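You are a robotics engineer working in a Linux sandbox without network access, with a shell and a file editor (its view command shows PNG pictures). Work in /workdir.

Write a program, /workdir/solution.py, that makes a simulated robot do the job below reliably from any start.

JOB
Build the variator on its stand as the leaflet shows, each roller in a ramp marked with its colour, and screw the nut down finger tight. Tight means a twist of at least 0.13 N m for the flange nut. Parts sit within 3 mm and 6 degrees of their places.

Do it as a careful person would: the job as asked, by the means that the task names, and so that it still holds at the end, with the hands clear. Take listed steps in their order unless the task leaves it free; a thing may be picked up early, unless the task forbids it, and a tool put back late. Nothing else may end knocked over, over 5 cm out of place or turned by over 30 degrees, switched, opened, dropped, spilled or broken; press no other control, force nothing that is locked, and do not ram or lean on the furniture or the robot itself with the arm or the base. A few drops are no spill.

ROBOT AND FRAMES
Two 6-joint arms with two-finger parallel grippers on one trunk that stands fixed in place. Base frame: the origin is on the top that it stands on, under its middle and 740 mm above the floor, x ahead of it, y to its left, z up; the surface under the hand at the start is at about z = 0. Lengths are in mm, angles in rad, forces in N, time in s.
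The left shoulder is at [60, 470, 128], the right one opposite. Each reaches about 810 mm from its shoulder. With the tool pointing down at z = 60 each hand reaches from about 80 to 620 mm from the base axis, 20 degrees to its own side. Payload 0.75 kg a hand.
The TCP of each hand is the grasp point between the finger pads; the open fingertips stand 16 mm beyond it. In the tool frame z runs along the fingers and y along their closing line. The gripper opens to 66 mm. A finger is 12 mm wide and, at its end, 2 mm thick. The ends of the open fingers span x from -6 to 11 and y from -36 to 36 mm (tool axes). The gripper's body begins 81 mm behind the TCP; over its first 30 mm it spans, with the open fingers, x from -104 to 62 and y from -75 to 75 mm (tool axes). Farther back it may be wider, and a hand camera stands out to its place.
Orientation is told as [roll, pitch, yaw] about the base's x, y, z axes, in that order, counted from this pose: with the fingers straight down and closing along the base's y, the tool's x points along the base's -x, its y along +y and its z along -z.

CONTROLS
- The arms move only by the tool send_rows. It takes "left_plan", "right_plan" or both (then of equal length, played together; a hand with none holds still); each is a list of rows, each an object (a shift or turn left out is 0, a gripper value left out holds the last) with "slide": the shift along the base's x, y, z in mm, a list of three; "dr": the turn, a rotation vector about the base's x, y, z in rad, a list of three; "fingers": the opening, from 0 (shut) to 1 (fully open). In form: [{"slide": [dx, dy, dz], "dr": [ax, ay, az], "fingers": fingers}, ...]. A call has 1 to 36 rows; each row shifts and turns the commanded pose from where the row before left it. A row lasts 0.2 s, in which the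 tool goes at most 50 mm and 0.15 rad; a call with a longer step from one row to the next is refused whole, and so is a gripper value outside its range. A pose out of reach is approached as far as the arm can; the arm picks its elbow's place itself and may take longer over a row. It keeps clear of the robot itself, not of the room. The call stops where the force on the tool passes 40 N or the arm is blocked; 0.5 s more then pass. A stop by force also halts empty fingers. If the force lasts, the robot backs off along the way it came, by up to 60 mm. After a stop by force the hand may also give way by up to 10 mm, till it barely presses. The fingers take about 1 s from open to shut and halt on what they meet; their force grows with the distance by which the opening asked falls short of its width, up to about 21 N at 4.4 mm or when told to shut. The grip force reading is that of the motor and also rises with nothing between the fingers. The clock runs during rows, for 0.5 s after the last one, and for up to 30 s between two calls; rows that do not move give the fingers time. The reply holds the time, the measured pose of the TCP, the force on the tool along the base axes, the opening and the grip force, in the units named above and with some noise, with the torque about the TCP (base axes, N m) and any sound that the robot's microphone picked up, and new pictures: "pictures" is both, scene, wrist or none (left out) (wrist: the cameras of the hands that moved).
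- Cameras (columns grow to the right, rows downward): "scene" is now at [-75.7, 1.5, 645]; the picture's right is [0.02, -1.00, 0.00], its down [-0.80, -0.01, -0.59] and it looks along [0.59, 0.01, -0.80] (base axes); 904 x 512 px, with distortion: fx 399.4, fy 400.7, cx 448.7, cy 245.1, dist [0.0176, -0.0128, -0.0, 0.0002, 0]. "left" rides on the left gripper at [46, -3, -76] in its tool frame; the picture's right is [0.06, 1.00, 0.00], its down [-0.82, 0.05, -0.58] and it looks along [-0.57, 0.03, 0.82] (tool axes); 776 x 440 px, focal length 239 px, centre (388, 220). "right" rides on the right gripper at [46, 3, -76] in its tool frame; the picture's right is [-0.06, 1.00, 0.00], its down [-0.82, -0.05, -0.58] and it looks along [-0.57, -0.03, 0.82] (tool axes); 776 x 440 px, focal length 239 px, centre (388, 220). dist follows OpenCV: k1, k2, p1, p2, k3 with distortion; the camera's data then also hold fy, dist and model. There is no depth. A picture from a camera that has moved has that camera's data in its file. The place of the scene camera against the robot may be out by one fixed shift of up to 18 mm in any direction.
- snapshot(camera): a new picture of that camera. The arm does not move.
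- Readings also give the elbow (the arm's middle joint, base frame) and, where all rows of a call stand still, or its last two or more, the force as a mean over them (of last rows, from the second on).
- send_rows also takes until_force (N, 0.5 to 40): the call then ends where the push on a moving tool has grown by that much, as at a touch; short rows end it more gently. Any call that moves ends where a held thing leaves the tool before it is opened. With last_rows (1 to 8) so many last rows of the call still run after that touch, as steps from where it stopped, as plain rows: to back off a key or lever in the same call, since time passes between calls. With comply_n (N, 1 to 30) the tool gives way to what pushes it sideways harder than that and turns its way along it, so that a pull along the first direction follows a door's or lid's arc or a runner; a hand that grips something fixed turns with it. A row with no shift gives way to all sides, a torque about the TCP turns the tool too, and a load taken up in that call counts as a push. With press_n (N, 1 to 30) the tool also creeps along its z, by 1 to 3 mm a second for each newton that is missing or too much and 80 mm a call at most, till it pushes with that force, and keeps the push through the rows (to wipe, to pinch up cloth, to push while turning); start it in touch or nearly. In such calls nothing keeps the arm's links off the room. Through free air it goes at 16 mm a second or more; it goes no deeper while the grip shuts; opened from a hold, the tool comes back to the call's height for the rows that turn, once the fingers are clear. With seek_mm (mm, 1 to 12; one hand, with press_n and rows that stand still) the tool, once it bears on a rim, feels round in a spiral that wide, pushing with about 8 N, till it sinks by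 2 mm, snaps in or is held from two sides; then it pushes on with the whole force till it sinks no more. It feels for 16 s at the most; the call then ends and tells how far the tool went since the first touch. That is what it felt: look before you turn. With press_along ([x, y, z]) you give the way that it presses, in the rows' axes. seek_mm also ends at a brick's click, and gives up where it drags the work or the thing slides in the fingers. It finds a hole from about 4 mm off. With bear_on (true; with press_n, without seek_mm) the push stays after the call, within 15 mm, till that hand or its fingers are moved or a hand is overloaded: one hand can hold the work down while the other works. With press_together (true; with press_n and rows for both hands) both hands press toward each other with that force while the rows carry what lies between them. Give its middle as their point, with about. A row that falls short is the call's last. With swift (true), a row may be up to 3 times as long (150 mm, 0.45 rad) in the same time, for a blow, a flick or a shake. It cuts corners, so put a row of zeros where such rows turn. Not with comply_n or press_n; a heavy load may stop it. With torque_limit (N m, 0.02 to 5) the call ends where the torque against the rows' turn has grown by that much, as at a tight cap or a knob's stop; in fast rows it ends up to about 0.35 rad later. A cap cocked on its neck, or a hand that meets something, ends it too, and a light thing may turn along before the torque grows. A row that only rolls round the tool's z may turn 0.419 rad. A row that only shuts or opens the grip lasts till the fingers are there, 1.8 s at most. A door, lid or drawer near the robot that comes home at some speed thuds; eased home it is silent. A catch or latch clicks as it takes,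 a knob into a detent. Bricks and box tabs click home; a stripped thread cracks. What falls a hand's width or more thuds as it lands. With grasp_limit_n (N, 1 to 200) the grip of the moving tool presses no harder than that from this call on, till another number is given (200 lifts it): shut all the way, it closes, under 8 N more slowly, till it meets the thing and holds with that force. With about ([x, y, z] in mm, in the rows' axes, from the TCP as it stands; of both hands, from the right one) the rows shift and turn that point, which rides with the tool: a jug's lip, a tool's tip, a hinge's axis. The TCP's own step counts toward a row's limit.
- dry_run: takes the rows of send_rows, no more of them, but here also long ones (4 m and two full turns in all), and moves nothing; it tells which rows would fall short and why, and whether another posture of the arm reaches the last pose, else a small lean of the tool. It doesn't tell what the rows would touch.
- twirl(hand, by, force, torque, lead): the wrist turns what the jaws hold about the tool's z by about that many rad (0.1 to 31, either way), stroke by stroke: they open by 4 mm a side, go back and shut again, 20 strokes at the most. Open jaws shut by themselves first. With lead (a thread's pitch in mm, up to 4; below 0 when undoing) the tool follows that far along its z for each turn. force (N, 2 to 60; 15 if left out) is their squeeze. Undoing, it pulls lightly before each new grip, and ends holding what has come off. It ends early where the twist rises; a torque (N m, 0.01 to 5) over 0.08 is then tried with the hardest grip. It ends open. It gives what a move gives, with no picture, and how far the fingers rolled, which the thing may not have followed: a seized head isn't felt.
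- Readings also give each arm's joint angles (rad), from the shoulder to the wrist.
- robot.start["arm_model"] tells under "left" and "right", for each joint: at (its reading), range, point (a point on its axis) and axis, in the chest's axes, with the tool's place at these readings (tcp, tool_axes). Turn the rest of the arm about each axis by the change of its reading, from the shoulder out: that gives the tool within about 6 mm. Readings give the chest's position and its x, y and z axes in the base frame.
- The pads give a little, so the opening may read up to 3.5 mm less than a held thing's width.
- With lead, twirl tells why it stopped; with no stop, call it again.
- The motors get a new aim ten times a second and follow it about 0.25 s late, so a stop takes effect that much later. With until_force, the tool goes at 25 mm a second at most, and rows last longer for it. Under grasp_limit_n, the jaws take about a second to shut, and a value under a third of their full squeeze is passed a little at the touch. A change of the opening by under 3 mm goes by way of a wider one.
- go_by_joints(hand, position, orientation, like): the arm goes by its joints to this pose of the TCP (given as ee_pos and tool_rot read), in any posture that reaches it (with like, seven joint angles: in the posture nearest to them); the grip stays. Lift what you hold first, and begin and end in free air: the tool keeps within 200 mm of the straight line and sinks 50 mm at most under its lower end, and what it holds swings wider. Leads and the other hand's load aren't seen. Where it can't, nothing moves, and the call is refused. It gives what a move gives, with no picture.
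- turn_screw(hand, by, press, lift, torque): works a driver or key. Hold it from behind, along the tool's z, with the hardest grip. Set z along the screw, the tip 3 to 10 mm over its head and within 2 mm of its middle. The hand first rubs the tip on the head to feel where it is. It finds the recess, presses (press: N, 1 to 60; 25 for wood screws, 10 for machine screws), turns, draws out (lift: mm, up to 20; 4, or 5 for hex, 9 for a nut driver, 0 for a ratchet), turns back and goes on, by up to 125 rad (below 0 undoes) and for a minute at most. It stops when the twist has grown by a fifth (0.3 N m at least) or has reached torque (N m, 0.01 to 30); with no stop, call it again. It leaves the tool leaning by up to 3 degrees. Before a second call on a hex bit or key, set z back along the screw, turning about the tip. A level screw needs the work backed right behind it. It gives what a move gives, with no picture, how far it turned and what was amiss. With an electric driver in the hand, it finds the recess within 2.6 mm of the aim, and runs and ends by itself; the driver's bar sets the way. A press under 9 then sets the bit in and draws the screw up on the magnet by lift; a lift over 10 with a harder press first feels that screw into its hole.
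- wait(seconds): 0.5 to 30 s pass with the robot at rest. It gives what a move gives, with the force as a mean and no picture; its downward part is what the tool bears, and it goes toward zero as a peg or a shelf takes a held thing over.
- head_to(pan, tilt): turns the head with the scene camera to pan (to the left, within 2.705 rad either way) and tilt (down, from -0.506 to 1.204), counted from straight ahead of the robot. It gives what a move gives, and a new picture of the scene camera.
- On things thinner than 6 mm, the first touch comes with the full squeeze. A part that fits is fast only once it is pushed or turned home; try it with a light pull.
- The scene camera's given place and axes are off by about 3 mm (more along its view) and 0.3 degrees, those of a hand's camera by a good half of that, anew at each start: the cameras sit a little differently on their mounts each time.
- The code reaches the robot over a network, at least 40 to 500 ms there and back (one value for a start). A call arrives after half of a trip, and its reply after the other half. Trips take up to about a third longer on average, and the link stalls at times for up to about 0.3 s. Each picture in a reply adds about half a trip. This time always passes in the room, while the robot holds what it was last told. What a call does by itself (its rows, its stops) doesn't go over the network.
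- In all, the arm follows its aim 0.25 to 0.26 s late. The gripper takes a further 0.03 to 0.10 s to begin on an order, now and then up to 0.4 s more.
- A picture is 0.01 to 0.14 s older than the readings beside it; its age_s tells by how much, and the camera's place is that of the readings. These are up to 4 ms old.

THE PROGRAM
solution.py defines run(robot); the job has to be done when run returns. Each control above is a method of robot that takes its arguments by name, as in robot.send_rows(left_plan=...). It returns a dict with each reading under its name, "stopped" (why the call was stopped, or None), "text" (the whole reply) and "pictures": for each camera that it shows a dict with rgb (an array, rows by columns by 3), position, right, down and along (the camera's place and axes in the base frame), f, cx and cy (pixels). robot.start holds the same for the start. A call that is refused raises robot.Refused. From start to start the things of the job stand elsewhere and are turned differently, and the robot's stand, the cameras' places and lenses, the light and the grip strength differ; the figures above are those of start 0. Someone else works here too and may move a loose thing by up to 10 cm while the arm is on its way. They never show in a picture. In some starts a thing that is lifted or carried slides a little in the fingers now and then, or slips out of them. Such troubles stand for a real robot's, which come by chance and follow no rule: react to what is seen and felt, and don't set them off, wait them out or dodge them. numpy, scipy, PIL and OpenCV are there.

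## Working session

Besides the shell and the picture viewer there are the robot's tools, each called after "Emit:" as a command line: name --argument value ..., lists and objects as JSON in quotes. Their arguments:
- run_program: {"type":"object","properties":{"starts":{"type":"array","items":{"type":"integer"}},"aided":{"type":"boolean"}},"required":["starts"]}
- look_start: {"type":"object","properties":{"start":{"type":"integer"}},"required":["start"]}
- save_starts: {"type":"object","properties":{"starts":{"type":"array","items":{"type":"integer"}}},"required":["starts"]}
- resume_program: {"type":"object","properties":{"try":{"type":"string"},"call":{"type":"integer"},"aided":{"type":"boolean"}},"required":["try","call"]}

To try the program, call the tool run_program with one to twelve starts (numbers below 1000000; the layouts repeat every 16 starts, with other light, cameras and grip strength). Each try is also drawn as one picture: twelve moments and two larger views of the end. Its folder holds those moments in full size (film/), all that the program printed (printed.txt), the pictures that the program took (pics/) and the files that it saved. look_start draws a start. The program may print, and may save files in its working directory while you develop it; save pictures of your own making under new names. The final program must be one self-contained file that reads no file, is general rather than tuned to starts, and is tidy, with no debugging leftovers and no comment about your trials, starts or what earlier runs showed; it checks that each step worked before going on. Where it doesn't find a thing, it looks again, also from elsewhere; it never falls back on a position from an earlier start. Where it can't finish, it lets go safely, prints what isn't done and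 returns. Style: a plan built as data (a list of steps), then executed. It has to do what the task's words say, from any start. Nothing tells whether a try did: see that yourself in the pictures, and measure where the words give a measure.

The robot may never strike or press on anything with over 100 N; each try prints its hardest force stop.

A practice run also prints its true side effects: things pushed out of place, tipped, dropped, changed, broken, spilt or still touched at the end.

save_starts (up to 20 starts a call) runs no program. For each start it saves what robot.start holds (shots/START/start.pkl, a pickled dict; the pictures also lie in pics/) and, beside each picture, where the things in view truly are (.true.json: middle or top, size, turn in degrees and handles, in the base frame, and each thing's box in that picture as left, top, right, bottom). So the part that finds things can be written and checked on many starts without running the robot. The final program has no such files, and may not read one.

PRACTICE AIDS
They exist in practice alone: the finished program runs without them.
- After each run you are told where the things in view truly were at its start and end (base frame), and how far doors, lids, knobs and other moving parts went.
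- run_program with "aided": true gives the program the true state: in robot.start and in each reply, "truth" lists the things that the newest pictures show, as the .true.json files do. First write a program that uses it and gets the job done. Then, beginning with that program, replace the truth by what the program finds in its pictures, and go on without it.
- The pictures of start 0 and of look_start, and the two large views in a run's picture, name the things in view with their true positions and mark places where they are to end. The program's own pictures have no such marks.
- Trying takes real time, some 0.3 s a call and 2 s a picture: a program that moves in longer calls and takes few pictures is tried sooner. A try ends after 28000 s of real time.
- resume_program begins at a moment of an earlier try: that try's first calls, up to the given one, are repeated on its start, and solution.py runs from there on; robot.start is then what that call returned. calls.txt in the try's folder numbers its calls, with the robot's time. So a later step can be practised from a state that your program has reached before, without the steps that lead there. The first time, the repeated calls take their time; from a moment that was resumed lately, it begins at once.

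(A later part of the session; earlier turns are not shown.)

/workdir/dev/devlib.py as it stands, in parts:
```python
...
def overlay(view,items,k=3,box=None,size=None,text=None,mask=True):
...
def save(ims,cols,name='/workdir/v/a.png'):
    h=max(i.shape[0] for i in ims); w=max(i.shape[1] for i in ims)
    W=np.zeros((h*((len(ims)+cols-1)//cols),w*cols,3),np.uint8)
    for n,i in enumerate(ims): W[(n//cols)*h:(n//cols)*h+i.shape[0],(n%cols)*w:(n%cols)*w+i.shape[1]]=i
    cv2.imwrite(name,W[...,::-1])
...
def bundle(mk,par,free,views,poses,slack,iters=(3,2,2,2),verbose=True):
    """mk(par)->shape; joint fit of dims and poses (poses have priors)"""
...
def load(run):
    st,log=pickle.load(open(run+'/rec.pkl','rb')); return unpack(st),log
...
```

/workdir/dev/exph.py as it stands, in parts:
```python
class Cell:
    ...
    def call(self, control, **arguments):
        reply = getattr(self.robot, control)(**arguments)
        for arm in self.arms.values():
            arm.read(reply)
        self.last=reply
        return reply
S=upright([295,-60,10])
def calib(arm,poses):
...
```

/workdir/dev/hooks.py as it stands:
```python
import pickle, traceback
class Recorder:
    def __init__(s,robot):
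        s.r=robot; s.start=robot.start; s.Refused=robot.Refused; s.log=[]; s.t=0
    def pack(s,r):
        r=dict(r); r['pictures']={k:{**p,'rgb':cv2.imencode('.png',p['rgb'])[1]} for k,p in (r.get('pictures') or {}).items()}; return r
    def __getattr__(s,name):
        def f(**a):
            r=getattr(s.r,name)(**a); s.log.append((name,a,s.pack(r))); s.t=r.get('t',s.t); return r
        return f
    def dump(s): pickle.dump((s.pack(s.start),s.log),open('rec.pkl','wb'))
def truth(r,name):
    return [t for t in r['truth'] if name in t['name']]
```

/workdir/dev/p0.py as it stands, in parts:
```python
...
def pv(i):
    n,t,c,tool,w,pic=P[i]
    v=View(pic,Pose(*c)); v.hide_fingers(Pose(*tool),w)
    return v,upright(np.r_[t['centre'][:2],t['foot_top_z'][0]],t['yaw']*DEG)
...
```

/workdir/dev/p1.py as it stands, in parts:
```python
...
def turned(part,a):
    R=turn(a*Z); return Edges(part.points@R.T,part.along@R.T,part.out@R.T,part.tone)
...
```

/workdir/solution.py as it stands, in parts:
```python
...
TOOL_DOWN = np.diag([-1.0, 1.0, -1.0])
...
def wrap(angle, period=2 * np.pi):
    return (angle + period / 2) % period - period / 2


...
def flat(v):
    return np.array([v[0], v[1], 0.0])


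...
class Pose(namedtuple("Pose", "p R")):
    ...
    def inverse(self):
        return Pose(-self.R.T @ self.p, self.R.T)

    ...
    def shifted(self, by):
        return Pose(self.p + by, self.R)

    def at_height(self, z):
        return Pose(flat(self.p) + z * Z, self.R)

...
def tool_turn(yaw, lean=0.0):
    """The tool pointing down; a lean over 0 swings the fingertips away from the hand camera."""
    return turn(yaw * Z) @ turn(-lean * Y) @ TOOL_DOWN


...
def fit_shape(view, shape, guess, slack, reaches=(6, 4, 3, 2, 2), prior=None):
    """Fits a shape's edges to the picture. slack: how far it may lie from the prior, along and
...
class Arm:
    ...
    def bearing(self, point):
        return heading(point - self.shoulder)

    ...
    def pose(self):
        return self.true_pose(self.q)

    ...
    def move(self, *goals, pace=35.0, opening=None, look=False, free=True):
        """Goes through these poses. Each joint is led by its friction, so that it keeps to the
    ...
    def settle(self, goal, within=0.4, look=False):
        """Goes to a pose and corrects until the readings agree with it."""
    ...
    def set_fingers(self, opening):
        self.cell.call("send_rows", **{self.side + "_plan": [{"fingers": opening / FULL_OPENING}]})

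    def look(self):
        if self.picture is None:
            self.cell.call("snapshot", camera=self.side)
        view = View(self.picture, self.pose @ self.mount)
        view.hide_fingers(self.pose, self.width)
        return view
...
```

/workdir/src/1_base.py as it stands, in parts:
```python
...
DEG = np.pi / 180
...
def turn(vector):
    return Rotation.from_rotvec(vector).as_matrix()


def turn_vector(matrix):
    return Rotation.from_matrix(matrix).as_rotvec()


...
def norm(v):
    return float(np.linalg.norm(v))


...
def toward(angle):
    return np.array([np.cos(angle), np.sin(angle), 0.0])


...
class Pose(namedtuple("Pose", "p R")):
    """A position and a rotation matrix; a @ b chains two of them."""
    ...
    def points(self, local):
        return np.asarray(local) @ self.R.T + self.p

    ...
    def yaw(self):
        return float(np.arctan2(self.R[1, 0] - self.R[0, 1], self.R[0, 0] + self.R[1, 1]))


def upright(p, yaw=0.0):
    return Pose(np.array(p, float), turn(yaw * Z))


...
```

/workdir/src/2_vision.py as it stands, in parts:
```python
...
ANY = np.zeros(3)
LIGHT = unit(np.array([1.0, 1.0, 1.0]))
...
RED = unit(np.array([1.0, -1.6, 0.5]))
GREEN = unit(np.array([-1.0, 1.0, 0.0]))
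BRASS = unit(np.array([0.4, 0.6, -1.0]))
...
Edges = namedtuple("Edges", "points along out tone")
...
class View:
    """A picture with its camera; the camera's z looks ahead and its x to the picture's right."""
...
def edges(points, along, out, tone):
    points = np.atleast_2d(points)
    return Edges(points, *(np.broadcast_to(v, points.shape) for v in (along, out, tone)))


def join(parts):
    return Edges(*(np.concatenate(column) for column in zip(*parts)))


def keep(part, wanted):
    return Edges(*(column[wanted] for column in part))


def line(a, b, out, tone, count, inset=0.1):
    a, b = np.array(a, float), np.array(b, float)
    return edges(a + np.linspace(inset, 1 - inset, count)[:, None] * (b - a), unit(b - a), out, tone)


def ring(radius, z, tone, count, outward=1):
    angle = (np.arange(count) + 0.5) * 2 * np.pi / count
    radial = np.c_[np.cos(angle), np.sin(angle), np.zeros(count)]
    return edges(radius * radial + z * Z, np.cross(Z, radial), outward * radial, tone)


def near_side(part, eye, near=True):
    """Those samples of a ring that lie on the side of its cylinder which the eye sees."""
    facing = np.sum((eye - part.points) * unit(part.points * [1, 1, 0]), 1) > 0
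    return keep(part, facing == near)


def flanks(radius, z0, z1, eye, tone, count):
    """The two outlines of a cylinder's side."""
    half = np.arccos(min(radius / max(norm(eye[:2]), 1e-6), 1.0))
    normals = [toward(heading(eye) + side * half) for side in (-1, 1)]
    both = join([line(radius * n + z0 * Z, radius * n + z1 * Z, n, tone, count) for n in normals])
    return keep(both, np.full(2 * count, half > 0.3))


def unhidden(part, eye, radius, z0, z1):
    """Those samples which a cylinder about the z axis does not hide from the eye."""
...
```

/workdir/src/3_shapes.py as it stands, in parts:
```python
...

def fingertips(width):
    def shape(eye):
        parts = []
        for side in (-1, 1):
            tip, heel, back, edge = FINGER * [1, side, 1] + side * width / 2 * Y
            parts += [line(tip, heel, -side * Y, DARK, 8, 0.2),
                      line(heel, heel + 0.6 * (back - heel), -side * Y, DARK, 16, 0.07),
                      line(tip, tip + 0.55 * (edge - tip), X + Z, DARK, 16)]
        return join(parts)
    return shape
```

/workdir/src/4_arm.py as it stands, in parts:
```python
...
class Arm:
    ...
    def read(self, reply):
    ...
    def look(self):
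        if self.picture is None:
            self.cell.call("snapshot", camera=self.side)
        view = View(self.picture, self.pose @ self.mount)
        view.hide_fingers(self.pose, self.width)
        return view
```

View /workdir/v/a.png

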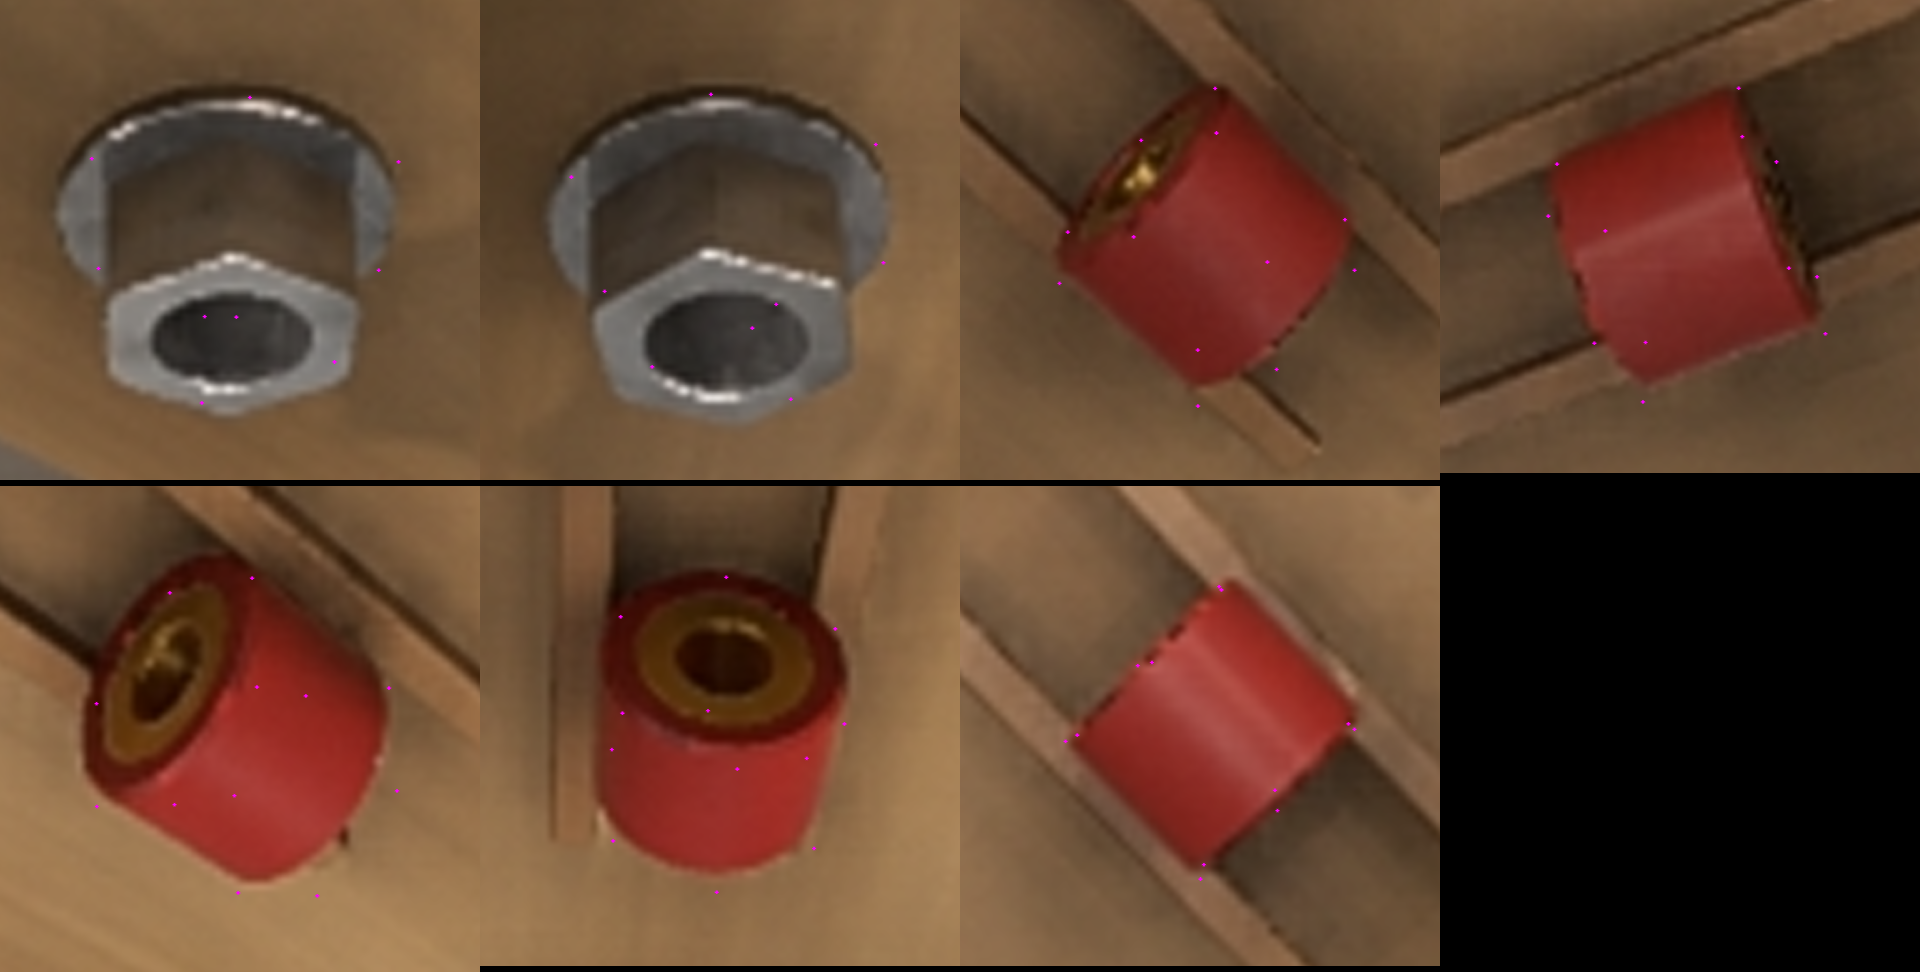

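```bash
cd /workdir && cat > dev/p3.py <<'E'
import sys; sys.path.insert(0,'dev')
from p0 import *
from p1 import turned,arc
def mkn(d):
    def shape(eye):
        h=d['a']*np.tan(np.pi/6)
        top=[turned(line([d['a'],-h,d['h']],[d['a'],h,d['h']],X,ANY,5,.2),k*np.pi/3+d['y']) for k in range(6)]
        return join(top+[ring(d['rb'],d['h'],LIGHT,20,-1),unhidden(ring(d['rf'],d['hf'],ANY,32),eye,9.9,2.5,12)])
    return shape
V,Q=zip(*[pv(i) for i in (6,7)]); ims=[]
for y in (0,np.pi/6):
    par,poses=bundle(mkn,dict(a=8.5,h=11.5,rb=5.5,rf=12,hf=1.5,y=y),['a','h','rb','rf','hf'],V,Q,[1,1,.3,.01,.01,.02],(4,3,3,2,2))
    for p,q in zip(poses,Q): print(p.p-q.p,np.degrees(turn_vector(p.R@q.R.T)))
    ims+=[overlay(v,[(mkn(par),p)],size=400,mask=False) for v,p in zip(V,poses)]
def mkr(d):
    def shape(eye):
        ends=[near_side(ring(d['r'],s*d['h'],RED,28),eye,s*eye[2]<d['h']) for s in(-1,1)]
        ends=[Edges(e.points,e.along,e.out*0.01+s*Z if s*eye[2]<d['h'] else e.out,e.tone) for e,s in zip(ends,(-1,1))]
        return join(ends+[flanks(d['r'],-d['h'],d['h'],eye,RED,8)])
    return shape
V=[pv(i)[0] for i in range(8,14)]; Q=[Pose(np.array([301,-195,19.]),turn(-X*np.pi/2))]*6
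par,poses=bundle(mkr,dict(r=9,h=7),['r','h'],V,Q,[1,1,1,.05,.01,.05],(4,3,3,2,2))
for p,q in zip(poses,Q): print(p.p-q.p,np.degrees(turn_vector(p.R@q.R.T)))
ims+=[overlay(v,[(mkr(par),p)],size=400,mask=False) for v,p in list(zip(V,poses))[2:5]]
L=pickle.load(open('runs/004_start2/log.pkl','rb'))
r=L[20][1]; v=View(r['pictures']['right']); t=[t for t in r['truth'] if 'sleeve' in t['name']][0]; print(t)
ims.append(overlay(v,[(lambda e:join([ring(30,0,ANY,3),ring(30,40,ANY,3)]),upright(np.r_[t['centre'][:2],10]))],size=400,mask=False))
save(ims,4)
E
python dev/p3.py
```

```text
{'a': 8.47, 'h': 10.48, 'rb': 5.49, 'rf': 11.95, 'hf': 0.43} share [0.97 0.98]
[ 0.64 -0.81 -0.05] [ 0.04  0.06 -0.02]
[0.81 0.41 0.06] [-0.01 -0.02  0.01]
{'a': 8.85, 'h': 10.52, 'rb': 5.49, 'rf': 11.96, 'hf': 0.44} share [0.82 0.82]
[ 0.6  -0.81 -0.03] [0.06 0.   0.01]
[0.8  0.42 0.05] [-0.01  0.02 -0.03]
{'r': 8.57, 'h': 6.61} share [0.7  0.89]
[-0.74 -0.21 -0.22] [-0.06 -0.    0.05]
[-0.35 -0.77 -0.4 ] [ 0.04  0.   -0.22]
[-0.49 -0.01 -0.23] [ 0.07  0.   -0.22]
[ 0.06 -1.23 -1.1 ] [-0.14 -0.    0.14]
[ 0.34 -0.57 -0.65] [-0.17  0.   -0.32]
[-0.41 -0.28  0.09] [ 0.23 -0.    0.24]
{'name': 'steel sleeve', 'centre': [382.0, -94.0, 29.0], 'size': [24.0, 24.0, 38.0], 'yaw': 41.0, 'tilt': 0, 'foot_top_z': [10.0, 49.0]}
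```

View /workdir/v/a.png

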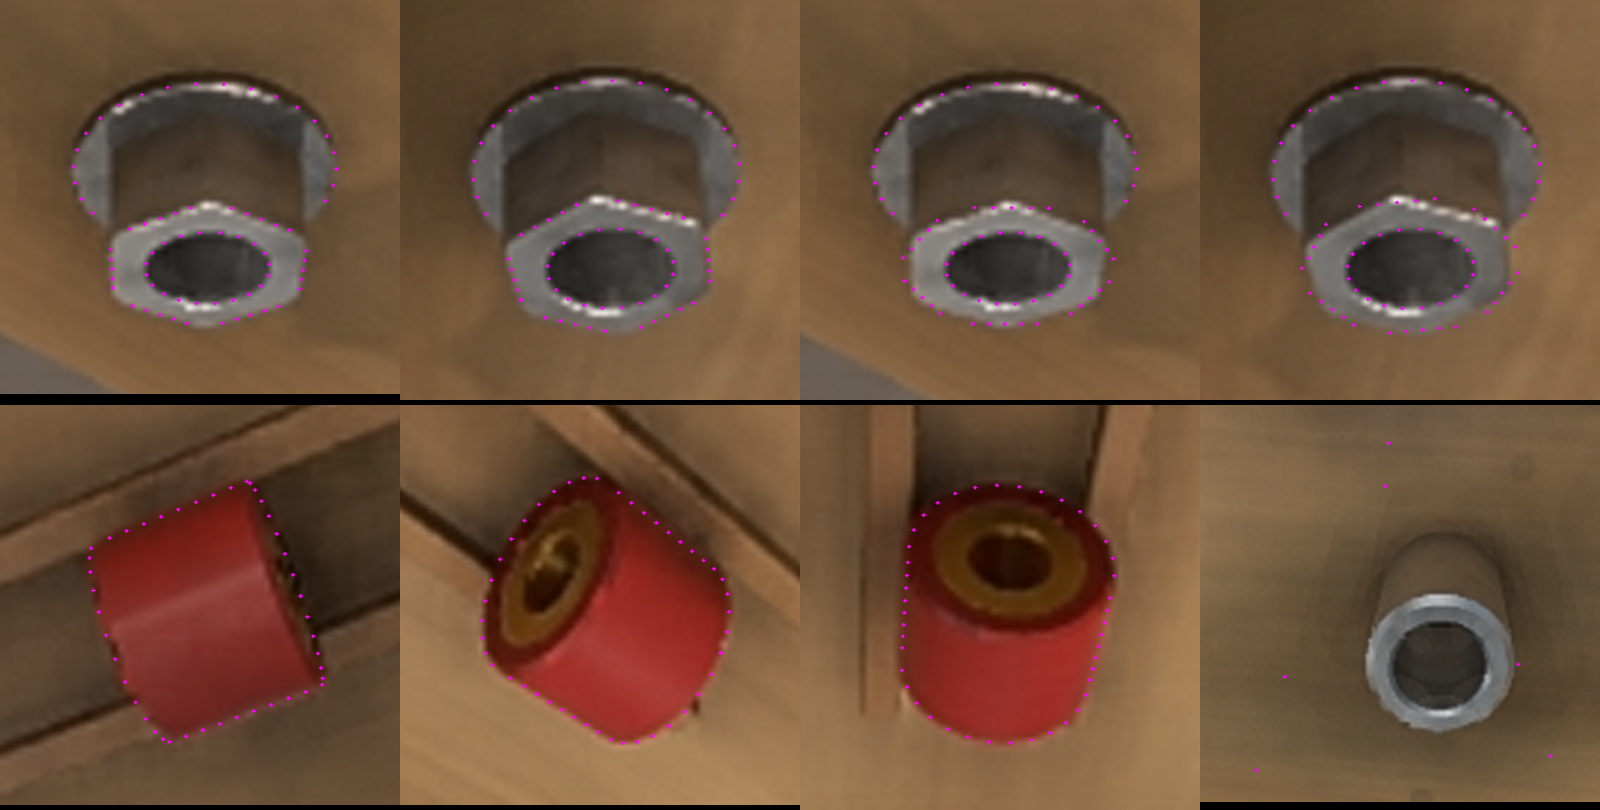

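```bash
cd /workdir && python - <<'E'
import re
s=open('src/2_vision.py').read()
s=s.replace('''def ring(radius, z, tone, count, outward=1):
    angle = (np.arange(count) + 0.5) * 2 * np.pi / count
    radial = np.c_[np.cos(angle), np.sin(angle), np.zeros(count)]
    return edges(radius * radial + z * Z, np.cross(Z, radial), outward * radial, tone)
''','''def ring(radius, z, tone, count, outward=1, span=(0, 360)):
    angle = np.interp(np.arange(count) + 0.5, [0, count], span) * DEG
    radial = np.c_[np.cos(angle), np.sin(angle), np.zeros(count)]
    return edges(radius * radial + z * Z, np.cross(Z, radial), outward * radial, tone)


def turned(part, angle):
    R = turn(angle * Z)
    return Edges(part.points @ R.T, part.along @ R.T, part.out @ R.T, part.tone)
''')
open('src/2_vision.py','w').write(s)
s=open('src/3_shapes.py').read()
s=s.replace('''def fingertips(width):''','''def sleeve(eye):
    end = 38.0 if eye[2] > 19 else 0.0
    parts = [ring(11.9, end, LIGHT, 32), ring(7.8, end, LIGHT, 24, -1), flanks(12, 2, 36, eye, ANY, 6)]
    if 0 < eye[2] < 38:
        parts = [flanks(12, 2, 36, eye, ANY, 14)] + [near_side(ring(12, z, ANY, 28), eye) for z in (0, 38)]
    return join(parts)


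def pulley_sixth(tone):
    """One ramp, along x: the edges on the rim, and those down in the dish."""
    rim = [ring(radius, 25.9, step, count, outward, span)
           for radius, outward in ((54.55, 1), (52.2, -1))
           for step, count, span in ((tone, 4, (-6.3, 6.3)), (ANY, 6, (10, 50)))]
    dish = [line([x, -5.85, z], [x, 5.85, z], out, tone, 4, 0.15) for x, z, out in ((39.05, 8.4, -X), (49.85, 11, X))]
    for side in (-1, 1):
        end = toward(side * 7.9 * DEG)
        rim.append(line(52.2 * end + 26 * Z, 54.55 * end + 26 * Z, side * Y, tone, 2, 0.35))
        dish.append(line([39.05, side * 5.85, 8.4], [49.85, side * 5.85, 11], side * Y, tone, 4, 0.15))
        dish += [line([22, side * y, 16], [48, side * y, 16], out * side * Y, LIGHT, 5)
                 for y, out in ((8.85, -1), (10.55, 1))]
    return join(rim), join(dish)


PULLEY_RIM, PULLEY_DISH = (join([turned(pulley_sixth((RED, GREEN)[k % 2])[level], k * 60 * DEG) for k in range(6)])
                           for level in (0, 1))


def pulley(eye):
    dish = unhidden(PULLEY_DISH, eye, 16.5, 10, 27)
    at_rim = dish.points + (25.9 - dish.points[:, 2:]) / (eye[2] - dish.points[:, 2:]) * (eye - dish.points)
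    return join([PULLEY_RIM, keep(dish, np.linalg.norm(at_rim[:, :2], axis=1) < 51.5),
                 ring(15.9, 26.9, LIGHT, 24), ring(13.8, 26.9, BRASS, 24),
                 unhidden(ring(57, 1.85, ANY, 48), eye, 55.3, 3, 26)])


def roller(tone):
    """Its origin is its middle."""
    def shape(eye):
        parts = [flanks(8.6, -6.6, 6.6, eye, tone, 8)]
        for side in (-1, 1):
            averted = side * eye[2] < 6.6
            end = near_side(ring(8.6, side * 6.6, tone, 28), eye, averted)
            parts.append(end._replace(out=end.out * 0.01 + side * Z) if averted else end)
        return join(parts)
    return shape


def plate(eye):
    parts = [ring(7.57, 20.5, LIGHT, 24, -1), near_side(ring(13.77, 20.5, LIGHT, 32), eye)]
    for angle in np.array([30, 150, 270]) * DEG:
        local = turn(-angle * Z) @ eye
        slide = [ring(50.6, 1, BRASS, 20, 1, (12, 108)), line([42.9, -2.8, 7.25], [42.9, 2.8, 7.25], X, ANY, 2, 0.3)]
        if local[0] > 39.2:
            slide.append(line([39.2, -6.9, 7.25], [39.2, 6.9, 7.25], -X, -BRASS, 6))
        for side in (-1, 1):
            y, slot = side * 6.9, side * 2.8
            flank = ([39.2, y, 7.25], [47.3, y, 7.25]) if side * local[1] < 6.9 else ([39.2, y, 5.1], [49.3, y, 1.5])
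            slide += [line(*flank, side * Y, -BRASS, 5),
                      line([42.9, slot, 7.25], [50.35, slot, 7.25], -side * Y, ANY, 3, 0.25),
                      line([50.35, slot, 7.25], [50.35, y, 7.25], X, ANY, 2, 0.3)]
        parts.append(turned(join(slide), angle))
    return join(parts)


def nut(eye):
    flats = [turned(line([8.5, -4.9, 12], [8.5, 4.9, 12], X, ANY, 5, 0.2), k * 60 * DEG) for k in range(6)]
    return join(flats + [ring(5.5, 12, LIGHT, 20, -1), unhidden(ring(12, 2, ANY, 32), eye, 9.9, 3, 12)])


def fingertips(width):''')
open('src/3_shapes.py','w').write(s)
E
cat > dev/lay.py <<'E'
import sys; sys.path.insert(0,'dev')
from devlib import *
for s in range(16):
    T={}
    for k in range(s,64,16):
        for f in glob.glob(f'shots/{k}/pics/*.true.json'):
            j=json.load(open(f)); j=j if isinstance(j,list) else j.get('things',j.get('truth'))
            for t in j: T.setdefault(t['name'],t)
    o=f'{s:2d} '
    for n in ('steel sleeve','variator pulley','ramp plate','flange nut'):
        t=T.get(n)
        if not t: o+=' ? '; continue
        c=np.array(t['centre']); o+=f"{n.split()[1]} ({c[0]:.0f},{c[1]:.0f},{c[2]:.0f}) R{norm(c[:2]-[60,-470]):.0f} L{norm(c[:2]-[60,470]):.0f} | "
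    t=T['variator leaflet']; o+=f"leaf {t['centre'][:2]} {t.get('yaw')}"
    print(o)
st=pickle.load(open('shots/0/start.pkl','rb')); print(st['arm_model']['right']['range'])
E
python dev/lay.py
```

```text
 0 sleeve (178,3,12) R487 L482 | pulley (315,184,24) R702 L383 | plate (437,-162,21) R487 L736 | nut (197,-181,6) R320 L665 | leaf [621.0, -77.0] -92.0
 1 sleeve (369,253,29) R786 L378 | pulley (310,105,24) R627 L442 | plate (427,-363,21) R382 L910 | nut (447,-106,16) R531 L694 | leaf [595.0, -29.0] -93.0Traceback (most recent call last):
  File "/workdir/dev/lay.py", line 14, in <module>
    t=T['variator leaflet']; o+=f"leaf {t['centre'][:2]} {t.get('yaw')}"
      ~^^^^^^^^^^^^^^^^^^^^
KeyError: 'variator leaflet'
```

```bash
cd /workdir && sed -i "s/    t=T\['variator leaflet'\]; o+=/    t=T.get('variator leaflet',dict(centre=[0,0])); o+=/" dev/lay.py && python dev/lay.py
```

```text
 0 sleeve (178,3,12) R487 L482 | pulley (315,184,24) R702 L383 | plate (437,-162,21) R487 L736 | nut (197,-181,6) R320 L665 | leaf [621.0, -77.0] -92.0
 1 sleeve (369,253,29) R786 L378 | pulley (310,105,24) R627 L442 | plate (427,-363,21) R382 L910 | nut (447,-106,16) R531 L694 | leaf [595.0, -29.0] -93.0
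 2 sleeve (382,-94,29) R495 L649 | pulley (401,145,24) R703 L471 | plate (403,-306,21) R380 L848 | nut (138,-128,6) R351 L603 | leaf [0, 0] None
 3 sleeve (174,-201,19) R292 L681 | pulley (366,219,24) R754 L396 | plate (431,-59,21) R554 L646 | nut (477,-162,12) R518 L757 | leaf [617.0, -101.0] -87.0
 4 sleeve (430,-119,29) R510 L696 | pulley (166,-74,15) R410 L554 | plate (408,-344,21) R370 L885 | nut (258,107,16) R610 L413 | leaf [609.0, -136.0] -90.0
 5 sleeve (412,72,29) R646 L531 | pulley (267,127,24) R632 L401 | plate (419,-247,21) R423 L802 | nut (167,-123,6) R363 L603 | leaf [0, 0] None
 6 sleeve (439,91,29) R677 L536 | pulley (239,160,24) R655 L358 | plate (402,-270,21) R396 L815 | nut (439,-183,16) R475 L755 | leaf [605.0, -44.0] -87.0
 7 sleeve (171,-163,12) R326 L643 | pulley (353,185,24) R718 L409 | plate (425,-350,21) R384 L898 | nut (418,-119,16) R501 L689 | leaf [0, 0] None
 8 sleeve (231,81,29) R577 L425 | pulley (419,201,24) R761 L449 | plate (436,-316,21) R406 L871 | nut (166,-196,6) R294 L674 | leaf [0, 0] None
 9 sleeve (449,135,29) R719 L513 | pulley (343,247,24) R771 L360 | plate (156,-170,11) R315 L647 | nut (404,-77,16) R522 L646 | leaf [0, 0] None
10 sleeve (437,133,29) R711 L506 | pulley (318,121,24) R645 L434 | plate (423,-71,21) R539 L651 | nut (175,-108,6) R380 L589 | leaf [627.0, 2.0] -89.0
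11 sleeve (357,229,29) R759 L382 | pulley (153,-27,14) R453 L506 | plate (416,-151,21) R478 L716 | nut (405,-4,16) R580 L586 | leaf [587.0, -60.0] -89.0
12 sleeve (434,17,29) R614 L587 | pulley (256,134,24) R635 L389 | plate (426,-126,21) R502 L699 | nut (158,-211,6) R277 L688 | leaf [615.0, -32.0] -88.0
13 sleeve (404,240,29) R789 L414 | pulley (166,54,15) R535 L429 | plate (262,-416,18) R209 L909 | nut (442,-174,16) R483 L749 | leaf [0, 0] None
14 sleeve (437,166,29) R739 L484 | pulley (426,-151,24) R486 L721 | plate (158,-37,11) R444 L516 | nut (433,19,16) R615 L585 | leaf [616.0, -61.0] -91.0
15 sleeve (172,-182,19) R309 L662 | pulley (290,123,24) R636 L416 | plate (415,-40,21) R558 L621 | nut (233,-16,16) R486 L516 | leaf [616.0, -124.0] -94.0
[[-3.05433, 3.05433], [-1.81514, 1.22173], [0.0, 0.0], [0.03491, 3.10669], [-3.05433, 3.05433], [-1.8326, 2.19911], [-3.05433, 3.05433]]
```

```bash
cd /workdir && cat > dev/exp3.py <<'E'
np.set_printoptions(precision=2,suppress=True,linewidth=200)
KINDS=dict(sleeve=(sleeve,22,44,38,None),pulley=(pulley,18.5,50,27,120),plate=(plate,13.6,46,20.5,120),nut=(nut,3.2,36,12,60))
VIEWS=[]
def tp(c,name,i=0):
    t=truth(c.last,name)
    return [(np.array(x['centre']),x.get('yaw'),x.get('tilt'),x.get('foot_top_z')) for x in t]
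def tool_at(point,yaw,lean=0.,x=3.4):
    R=tool_turn(yaw,lean); return Pose(point-R@np.array([x,0,16.5]),R)
def snap(arm,tag,shape,guess,slack,reaches=(8,6,4,3,2,2)):
    v=arm.look(); f=fit_shape(v,shape,guess,slack,reaches)
    VIEWS.append((tag,tuple(v.camera),tuple(arm.pose),arm.width,{**arm.picture,'rgb':cv2.imencode('.png',arm.picture['rgb'])[1]},tuple(f.pose)))
    print(' fit',len(VIEWS)-1,tag,'d',f.pose.p-guess.p,np.degrees(turn_vector(f.pose.R@guess.R.T)),'share %.2f'%f.share,f.count); return f.pose
def pick(c,arm,name,P,yaw,shape,tip,opening,top,x=3.4):
    hi=tool_at(P.p+(top+45)*Z,yaw)
    arm.move(arm.pose.at_height(max(arm.pose.p[2],125)),hi.at_height(125),hi,opening=opening,look=True)
    small=name not in('pulley','plate'); t=.02 if small else .1
    P=snap(arm,name+' far',shape,P,[4,4,2,t,t,.1])
    arm.move(tool_at(P.p+(top+6)*Z,yaw,x=x),look=True,pace=20)
    P=snap(arm,name+' near',shape,P,[4,4,2,t,t,.1])
    g=tool_at(P.p+tip*Z,yaw,x=x)
    arm.move(g,pace=8); arm.settle(g,.7); print(' at grip',arm.pose.p-g.p)
    P=snap(arm,name+' grip',shape,P,[2,2,2,t,t,.1])
    arm.set_fingers(0); print(' closed',arm.width,arm.squeeze,arm.pose.p-g.p)
    H=arm.pose.inverse()@P
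    arm.move(arm.pose.shifted(25*Z),pace=10,look=True)
    H2=arm.pose.inverse()@snap(arm,name+' held',shape,arm.pose@H,[2,2,2,.05,.05,.05])
    print(' held',H.p,H2.p,arm.width)
    return H2
def insert(c,arm,name,shape,H,D,entry,steps):
    g=D.at_height(entry+12)@H.inverse()
    arm.move(arm.pose.at_height(g.p[2]),g,look=True)
    H=arm.pose.inverse()@snap(arm,name+' over',shape,arm.pose@H,[2,2,2,.05,.05,.05])
    g=D.at_height(entry+3)@H.inverse(); arm.move(g,pace=6); arm.settle(g,.4)
    print(' hover',(arm.pose@H).p-D.p,tp(c,name))
    for z in steps:
        g=D.at_height(z)@H.inverse(); arm.move(g,pace=4,free=False,look=True)
        P=snap(arm,name+' z%d'%z,shape,arm.pose@H,[2,2,2,.05,.05,.05])
        print(' down',z,(arm.pose@H).p-flat(D.p),np.degrees(turn_vector(arm.pose.R@g.R.T)),c.last['right_wrist_force'],tp(c,name),c.last.get('sound'))
    return H
def release(c,arm,name,opening):
    arm.set_fingers(opening); print(' opened',arm.pose.p)
    arm.move(arm.pose.shifted(45*Z),pace=10,look=True,free=False); print(' after',tp(c,name),tp(c,'stand'))
def run0(robot):
  try:
    c=Cell(robot); arm=c.arms['right']; c.last=robot.start
    L=c.arms['left']; L.move(L.pose.at_height(230),Pose(np.array([260,330,230.]),tool_turn(-.6)))
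    c.call('snapshot',camera='scene'); T={t['name']:t for t in c.last['truth']}; rollers=[t for t in c.last['truth'] if 'roller' in t['name']]
    calib(arm,[Pose(S.p+[0,0,150],tool_turn(.5)),Pose(S.p+[-10,-40,120],tool_turn(1.5,.3)),Pose(S.p+[-20,0,115],tool_turn(-.3))])
    def P0(n): t=T[n]; return upright(np.r_[t['centre'][:2],t['centre'][2]-t['size'][2]/2],t['yaw']*DEG)
    B=arm.bearing(S.p)
    P=P0('steel sleeve'); H=pick(c,arm,'sleeve',P,1.2,*KINDS['sleeve'][:4])
    D=upright(S.p,(arm.pose@H).yaw+B-1.2)
    insert(c,arm,'sleeve',sleeve,H,D,88,[82,76,70,60,45,32,26,20,16]); release(c,arm,'sleeve',40)
    snap(arm,'sleeve on',sleeve,upright(S.p+[0,0,tp(c,'sleeve')[0][0][2]-29]),[2,2,2,.02,.02,.1])
    P=P0('variator pulley'); y=arm.bearing(P.p); H=pick(c,arm,'pulley',P,y,*KINDS['pulley'][:4])
    want=(arm.pose@H).yaw+B-y; D=upright(S.p,want+wrap(-90*DEG-want,120*DEG))
    insert(c,arm,'pulley',pulley,H,D,88,[75,66,58,50,40,32,28]); release(c,arm,'pulley',46)
    D=snap(arm,'pulley on',pulley,D.at_height(31.5),[2,2,2,.05,.05,.1]); print(D.p,np.degrees(D.yaw))
    for col,tone,a0 in(('red',RED,0),('green',GREEN,60)):
        for k,t in enumerate([t for t in rollers if col in t['name']]):
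            P=Pose(np.array(t['centre']),turn(-X*np.pi/2)); sh=roller(tone)
            H=pick(c,arm,col+' roller',P,0.,sh,2.5,32,9)
            a=D.yaw+(a0+120*k)*DEG; y=.5+wrap(a-.5,np.pi)
            G=Pose(D.p+29.5*toward(a)+15.3*Z,turn(y*Z)@turn(-X*np.pi/2)); H=Pose(H.p,TOOL_DOWN.T@turn(-X*np.pi/2))
            g=G.at_height(95)@H.inverse(); arm.move(arm.pose.at_height(g.p[2]),g)
            g=G.shifted(14*Z)@H.inverse(); arm.move(g,pace=15); arm.settle(g,.6)
            snap(arm,'pulley w roller',pulley,D,[2,2,2,.02,.02,.1])
            g=G.shifted(1*Z)@H.inverse(); arm.move(g,pace=4,free=False,look=True); print(' in',arm.pose.p-g.p)
            snap(arm,'roller in',sh,arm.pose@H,[2,2,2,.05,.05,.05])
            arm.set_fingers(22); arm.move(arm.pose.shifted(35*Z),pace=10,look=True,free=False)
            for q in tp(c,col+' roller'):
                l=turn(-a*Z)@(q[0]-D.p)
                if norm(l[:2]-[28,0])<15: print(' roller at',l,q[1:])
            snap(arm,'roller lies',sh,G,[3,3,2,.05,.05,.05])
    P=P0('ramp plate'); y=arm.bearing(P.p); H=pick(c,arm,'plate',P,y,*KINDS['plate'][:4])
    want=(arm.pose@H).yaw+B-y; E=upright(S.p,want+wrap(D.yaw-want,120*DEG))
    insert(c,arm,'plate',plate,H,E,80,[72,66,60,55,50,45]); release(c,arm,'plate',42)
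    E=snap(arm,'plate on',plate,E.at_height(tp(c,'plate')[0][3][0]),[2,2,2,.05,.05,.1]); print(E.p,np.degrees(E.yaw))
    arm.move(Pose(S.p+[-40,-70,130],tool_turn(1.05,.5)),look=True); snap(arm,'plate side',plate,E,[2,2,2,.05,.05,.1])
  finally: pickle.dump(VIEWS,open('views.pkl','wb'))
E
cat src/*.py dev/hooks.py dev/exph.py dev/exp3.py > solution.py; python -c "import solution"
```

```text
(no output)
```

Emit:
run_program --starts '[4]' --aided true

```text
start 4: the program ran to its end; ended at 3 s after 2 calls; force stops 0; side effects: none; picture: runs/011_start4/film.png
truly, at the start (base frame, mm): steel sleeve middle [430.0, -119.0, 29.0], turned -103.0 degrees; variator pulley middle [166.0, -74.0, 15.0], turned -97.0 degrees; red roller middle [301.0, -195.0, 19.0], turned 0.0 degrees; green roller middle [246.0, -195.0, 19.0], turned 0.0 degrees; red roller middle [246.0, -257.0, 19.0], turned 0.0 degrees; green roller middle [301.0, -257.0, 19.0], turned 0.0 degrees; red roller middle [301.0, -319.0, 19.0], turned 0.0 degrees; green roller middle [246.0, -319.0, 19.0], turned 0.0 degrees; ramp plate middle [408.0, -344.0, 21.0], turned 124.0 degrees; flange nut middle [258.0, 107.0, 16.0], turned -50.0 degrees; brown shorts middle [365.0, 567.0, 38.0], its own corners (two of the hem, then the upper outer ends) [[376.0, 612.0, 5.0], [246.0, 603.0, 5.0], [247.0, 498.0, 10.0], [395.0, 473.0, 6.0]], the middle of its top edge [290.0, 546.0, 5.0], 18% lying open; small yellow tub middle [345.0, 560.0, 43.0], turned -90.0 degrees
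truly, at the end (base frame, mm): steel sleeve middle [430.0, -119.0, 29.0], turned -103.0 degrees; variator pulley middle [166.0, -74.0, 15.0], turned -97.0 degrees; red roller middle [301.0, -195.0, 19.0], turned 0.0 degrees; green roller middle [246.0, -195.0, 19.0], turned 0.0 degrees; red roller middle [246.0, -257.0, 19.0], turned 0.0 degrees; green roller middle [301.0, -257.0, 19.0], turned 0.0 degrees; red roller middle [301.0, -319.0, 19.0], turned 0.0 degrees; green roller middle [246.0, -319.0, 19.0], turned 0.0 degrees; ramp plate middle [408.0, -344.0, 21.0], turned 124.0 degrees; flange nut middle [258.0, 107.0, 16.0], turned -50.0 degrees; small yellow tub middle [345.0, 560.0, 43.0], turned -90.0 degrees; brown shorts middle [365.0, 567.0, 38.0], its own corners (two of the hem, then the upper outer ends) [[376.0, 612.0, 5.0], [246.0, 603.0, 5.0], [247.0, 498.0, 10.0], [395.0, 473.0, 6.0]], the middle of its top edge [290.0, 546.0, 5.0], 18% lying open; variator stand middle [295.0, -60.0, 49.0], turned -90.0 degrees
```

```bash
cd /workdir && cat runs/011_start4/out.txt; cat runs/011_start4/calls.txt | cut -c1-300
```

```text
Traceback (most recent call last):
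  File "solution.py", line 651, in run
    try: run0(robot)
         ~~~~^^^^^^^
  File "solution.py", line 700, in run0
    c.call('snapshot',camera='scene'); T={t['name']:t for t in c.last['truth']}; rollers=[t for t in c.last['truth'] if 'roller' in t['name']]
    ~~~~~~^^^^^^^^^^^^^^^^^^^^^^^^^^^
  File "solution.py", line 630, in call
    arm.read(reply)
    ~~~~~~~~^^^^^^^
  File "solution.py", line 514, in read
    angles = Rotation.from_euler("xyz", reply[self.side + "_tool_rot"])
                                        ~~~~~^^^^^^^^^^^^^^^^^^^^^^^^^
KeyError: 'left_tool_rot'
1 2.7 s send_rows
2 2.9 s snapshot
```

```bash
cd /workdir && python - <<'E'
s=open('src/4_arm.py').read()
s=s.replace('''            self.cell.call("snapshot", camera=self.side)
''','''            self.picture = self.cell.robot.snapshot(camera=self.side)["pictures"][self.side]
''')
open('src/4_arm.py','w').write(s)
s=open('dev/exp3.py').read()
s=s.replace("c.call('snapshot',camera='scene');","c.last=robot.snapshot(camera='scene');")
open('dev/exp3.py','w').write(s)
E
cat src/*.py dev/hooks.py dev/exph.py dev/exp3.py > solution.py
```

```text
(no output)
```

Emit:
run_program --starts '[4]' --aided true

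```text
start 4: the program ran to its end; ended at 98 s after 46 calls; force stops 1, the hardest at 44 N; side effects: va stand is still touched; picture: runs/012_start4/film.png
truly, at the start (base frame, mm): steel sleeve middle [430.0, -119.0, 29.0], turned -103.0 degrees; variator pulley middle [166.0, -74.0, 15.0], turned -97.0 degrees; red roller middle [301.0, -195.0, 19.0], turned 0.0 degrees; green roller middle [246.0, -195.0, 19.0], turned 0.0 degrees; red roller middle [246.0, -257.0, 19.0], turned 0.0 degrees; green roller middle [301.0, -257.0, 19.0], turned 0.0 degrees; red roller middle [301.0, -319.0, 19.0], turned 0.0 degrees; green roller middle [246.0, -319.0, 19.0], turned 0.0 degrees; ramp plate middle [408.0, -344.0, 21.0], turned 124.0 degrees; flange nut middle [258.0, 107.0, 16.0], turned -50.0 degrees; brown shorts middle [365.0, 567.0, 38.0], its own corners (two of the hem, then the upper outer ends) [[376.0, 612.0, 5.0], [246.0, 603.0, 5.0], [247.0, 498.0, 10.0], [395.0, 473.0, 6.0]], the middle of its top edge [290.0, 546.0, 5.0], 18% lying open; small yellow tub middle [345.0, 560.0, 43.0], turned -90.0 degrees
truly, at the end (base frame, mm): steel sleeve middle [296.0, -59.0, 45.0], turned -112.0 degrees; variator pulley middle [140.0, -4.0, 14.0], turned -125.0 degrees; red roller middle [301.0, -195.0, 19.0], turned 0.0 degrees; green roller middle [246.0, -195.0, 19.0], turned 0.0 degrees; red roller middle [247.0, -257.0, 19.0], turned 0.0 degrees; green roller middle [302.0, -257.0, 19.0], turned 0.0 degrees; red roller middle [302.0, -319.0, 19.0], turned 0.0 degrees; green roller middle [247.0, -319.0, 19.0], turned 0.0 degrees; ramp plate middle [408.0, -344.0, 21.0], turned 124.0 degrees; flange nut middle [258.0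, 107.0, 16.0], turned -50.0 degrees; variator stand middle [295.0, -59.0, 49.0], turned -90.0 degrees; variator parts board middle [340.0, -60.0, 7.0], turned -90.0 degrees; variator leaflet middle [609.0, -136.0, 133.0], turned -90.0 degrees; small yellow tub middle [345.0, 560.0, 43.0], turned -90.0 degrees; brown shorts middle [365.0, 567.0, 38.0], its own corners (two of the hem, then the upper outer ends) [[376.0, 612.0, 5.0], [246.0, 603.0, 5.0], [247.0, 498.0, 10.0], [395.0, 473.0, 6.0]], the middle of its top edge [290.0, 546.0, 5.0], 18% lying open
```

```bash
cd /workdir; cat runs/012_start4/out.txt | sed 's/array//g' | cut -c1-210 | head -90
```

```text
mount [-2.04 -0.06  1.53] 1.0
stand [-4.14 -6.85  2.47] [-0.39  2.23 -3.18] 0.9417989417989417 189
stand [-0.58  0.76 -0.4 ] [0.04 0.32 0.09] 0.8532608695652174 184
stand [ 0.29 -0.05 -0.57] [ 0.18 -0.06 -0.07] 0.8876404494382022 178
[ 0.57  0.13  0.3  -1.72 -1.95 -2.45] [-4.84  1.5   0.29  0.51  0.32 -0.12]
 fit 0 sleeve far d [-0.82 -0.83 -1.21] [-0.1   0.1   2.58] share 0.65 68
 fit 1 sleeve near d [ 0.17  0.32 -1.85] [-0.24 -0.06 -0.41] share 0.76 68
 at grip [ 0.17 -0.28 -0.73]
 fit 2 sleeve grip d [-0.07  0.15 -0.41] [ 0.17 -0.11  0.01] share 0.71 68
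 closed 22.9 33.4 [ 0.27 -0.28 -0.64]
 fit 3 sleeve held d [ 0.5  -0.11  0.12] [ 0.16  0.1  -0.  ] share 0.50 46
 held [ 3.08  0.44 38.28] [ 3.   -0.07 38.15] 22.9
 fit 4 sleeve over d [ 0.09  0.13 -0.15] [ 0.1  -0.05  0.  ] share 0.50 46
 hover [-0.47 -0.08 80.65] [(([295., -59., 113.]), -112.0, 0, [93.0, 132.0])]
 fit 5 sleeve z82 d [0.06 0.04 0.05] [ 0.11 -0.1  -0.  ] share 0.48 46
 down 82 [-0.18 -0.04 81.53] [ 0.01  0.13 -0.01] [3.0, 5.3, 1.0] [(([295., -59., 104.]), -112.0, 0, [84.0, 123.0])] None
 fit 6 sleeve z76 d [0.04 0.04 0.08] [ 0.13 -0.06  0.  ] share 0.52 46
 down 76 [ 0.06 -0.27 75.65] [ 0.    0.01 -0.09] [4.3, 6.6, 0.8] [(([295., -60.,  98.]), -112.0, 0, [78.0, 117.0])] None
 fit 7 sleeve z70 d [0.12 0.08 0.07] [ 0.18 -0.16  0.  ] share 0.57 46
 down 70 [-0.14 -0.41 70.16] [-0.02 -0.03 -0.06] [-1.9, -3.2, -3.6] [(([295., -60.,  92.]), -112.0, 0, [73.0, 111.0])] None
 fit 8 sleeve z60 d [0.14 0.41 0.29] [ 0.68 -0.41  0.  ] share 0.67 45
 down 60 [-0.07 -0.49 59.87] [ 0.08 -0.08 -0.  ] [-1.3, -1.2, -2.9] [(([295., -60.,  82.]), -112.0, 0, [63.0, 101.0])] None
 fit 9 sleeve z45 d [-0.02  0.1   0.79] [ 0.51 -0.3  -0.  ] share 0.58 45
 down 45 [-0.39 -0.94 44.59] [ 0.09 -0.07  0.02] [-2.6, -4.6, -4.0] [(([295., -60.,  67.]), -112.0, 0, [48.0, 86.0])] None
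 fit 10 sleeve z32 d [ 0.48 -0.33  0.56] [-0.1  -0.73 -0.  ] share 0.44 45
 down 32 [-0.2  -0.27 31.91] [ 0.1  -0.05 -0.1 ] [-1.7, -2.9, -3.3] [(([295., -60.,  54.]), -112.0, 0, [35.0, 73.0])] None
 fit 11 sleeve z26 d [-0.1   0.21 -0.22] [0.13 0.08 0.  ] share 0.47 45
 down 26 [-0.34 -0.49 26.02] [ 0.1  -0.04  0.04] [-2.2, -3.4, -4.1] [(([295., -60.,  48.]), -112.0, 0, [29.0, 67.0])] None
 fit 12 sleeve z20 d [-0.19  0.06 -0.7 ] [-0.31  0.33  0.  ] share 0.43 46
 down 20 [-0.23 -0.23 23.23] [ 0.2 -0.1 -0. ] [-3.8, -4.3, -0.5] [(([295., -60.,  45.]), -112.0, 0, [26.0, 65.0])] None
 fit 13 sleeve z16 d [-0.19 -0.07 -0.81] [-0.61  0.43  0.  ] share 0.41 46
 down 16 [-0.21 -0.01 23.13] [ 0.38 -0.15  0.01] [1.9, 2.6, 7.6] [(([295., -60.,  45.]), -112.0, 0, [26.0, 65.0])] None
 opened [297.09 -56.45  61.39]
 after [(([295., -60.,  45.]), -112.0, 0, [26.0, 65.0])] [(([295., -60.,  49.]), -90.0, 0, [10.0, 89.0])]
 fit 14 sleeve on d [-0.54 -0.39 -0.24] [ 0.4   0.19 -0.  ] share 0.54 68
 fit 15 pulley far d [-0.42 -1.79 -0.55] [-0.18 -3.06 -1.11] share 0.06 372
 fit 16 pulley near d [ 0.09 -0.93 -0.16] [-0.   -0.87 -1.6 ] share 0.05 322
 at grip [ 0.08 -0.53 -0.39]
 fit 17 pulley grip d [-0.73 -0.38 -0.73] [-0.88  1.58 -0.41] share 0.06 308
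 closed 0.0 24.3 [ 0.18 -0.13 -0.18]
 fit 18 pulley held d [-0.07  1.36  0.55] [-1.19  0.16  1.5 ] share 0.03 189
 held [ 3.83  0.74 35.56] [ 2.53  1.15 35.02] 0.0
 fit 19 pulley over d [ 0.15 -0.16 -0.18] [ 0.09  0.1  -0.38] share 0.04 190
 hover [-0.28  0.28 81.27] [(([140.,  -4.,  14.]), -125.0, 0, [0.0, 28.0])]
 fit 20 pulley z75 d [ 0.51 -0.59 -0.28] [ 0.26 -0.33  0.34] share 0.03 190
 down 75 [-0.55 -0.75 73.28] [-0.21  0.17 -0.09] [-3.9, -5.4, -3.2] [(([140.,  -4.,  14.]), -125.0, 0, [0.0, 28.0])] None
 fit 21 pulley z66 d [-0.33  0.42 -0.84] [-0.23 -0.9  -1.34] share 0.07 188
 down 66 [-0.74 -0.77 69.08] [-0.19  0.29 -0.12] [2.3, 4.1, 8.4] [(([140.,  -4.,  14.]), -125.0, 0, [0.0, 28.0])] None
 fit 22 pulley z58 d [0.07 0.17 0.12] [-0.16  0.06  0.14] share 0.04 189
 down 58 [-0.52 -0.41 69.12] [ 0.56 -0.11 -0.21] [-1.1, -1.3, 12.1] [(([140.,  -4.,  14.]), -125.0, 0, [0.0, 28.0])] None
 fit 23 pulley z50 d [ 0.65  0.06 -0.1 ] [-0.51  0.54 -1.07] share 0.06 190
 down 50 [-0.48 -0.09 69.14] [ 1.1  -0.36 -0.19] [-1.0, -2.1, 22.7] [(([140.,  -4.,  14.]), -125.0, 0, [0.0, 28.0])] None
Traceback (most recent call last):
  File "solution.py", line 651, in run
    try: run0(robot)
         ~~~~^^^^^^^
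  File "solution.py", line 710, in run0
    insert(c,arm,'pulley',pulley,H,D,88,[75,66,58,50,40,32,28]); release(c,arm,'pulley',46)
    ~~~~~~^^^^^^^^^^^^^^^^^^^^^^^^^^^^^^^^^^^^^^^^^^^^^^^^^^^^^
  File "solution.py", line 689, in insert
    g=D.at_height(z)@H.inverse(); arm.move(g,pace=4,free=False,look=True)
                                  ~~~~~~~~^^^^^^^^^^^^^^^^^^^^^^^^^^^^^^^
  File "solution.py", line 586, in move
    raise Failed(f"the {self.side} hand was stopped: {stopped}")
<run_path>.Failed: the right hand was stopped: stopped in row 10 (right hand): the force on the tool passed its limit at 44 N (the readings are from after the stop); the commanded pose is now the measured one
```

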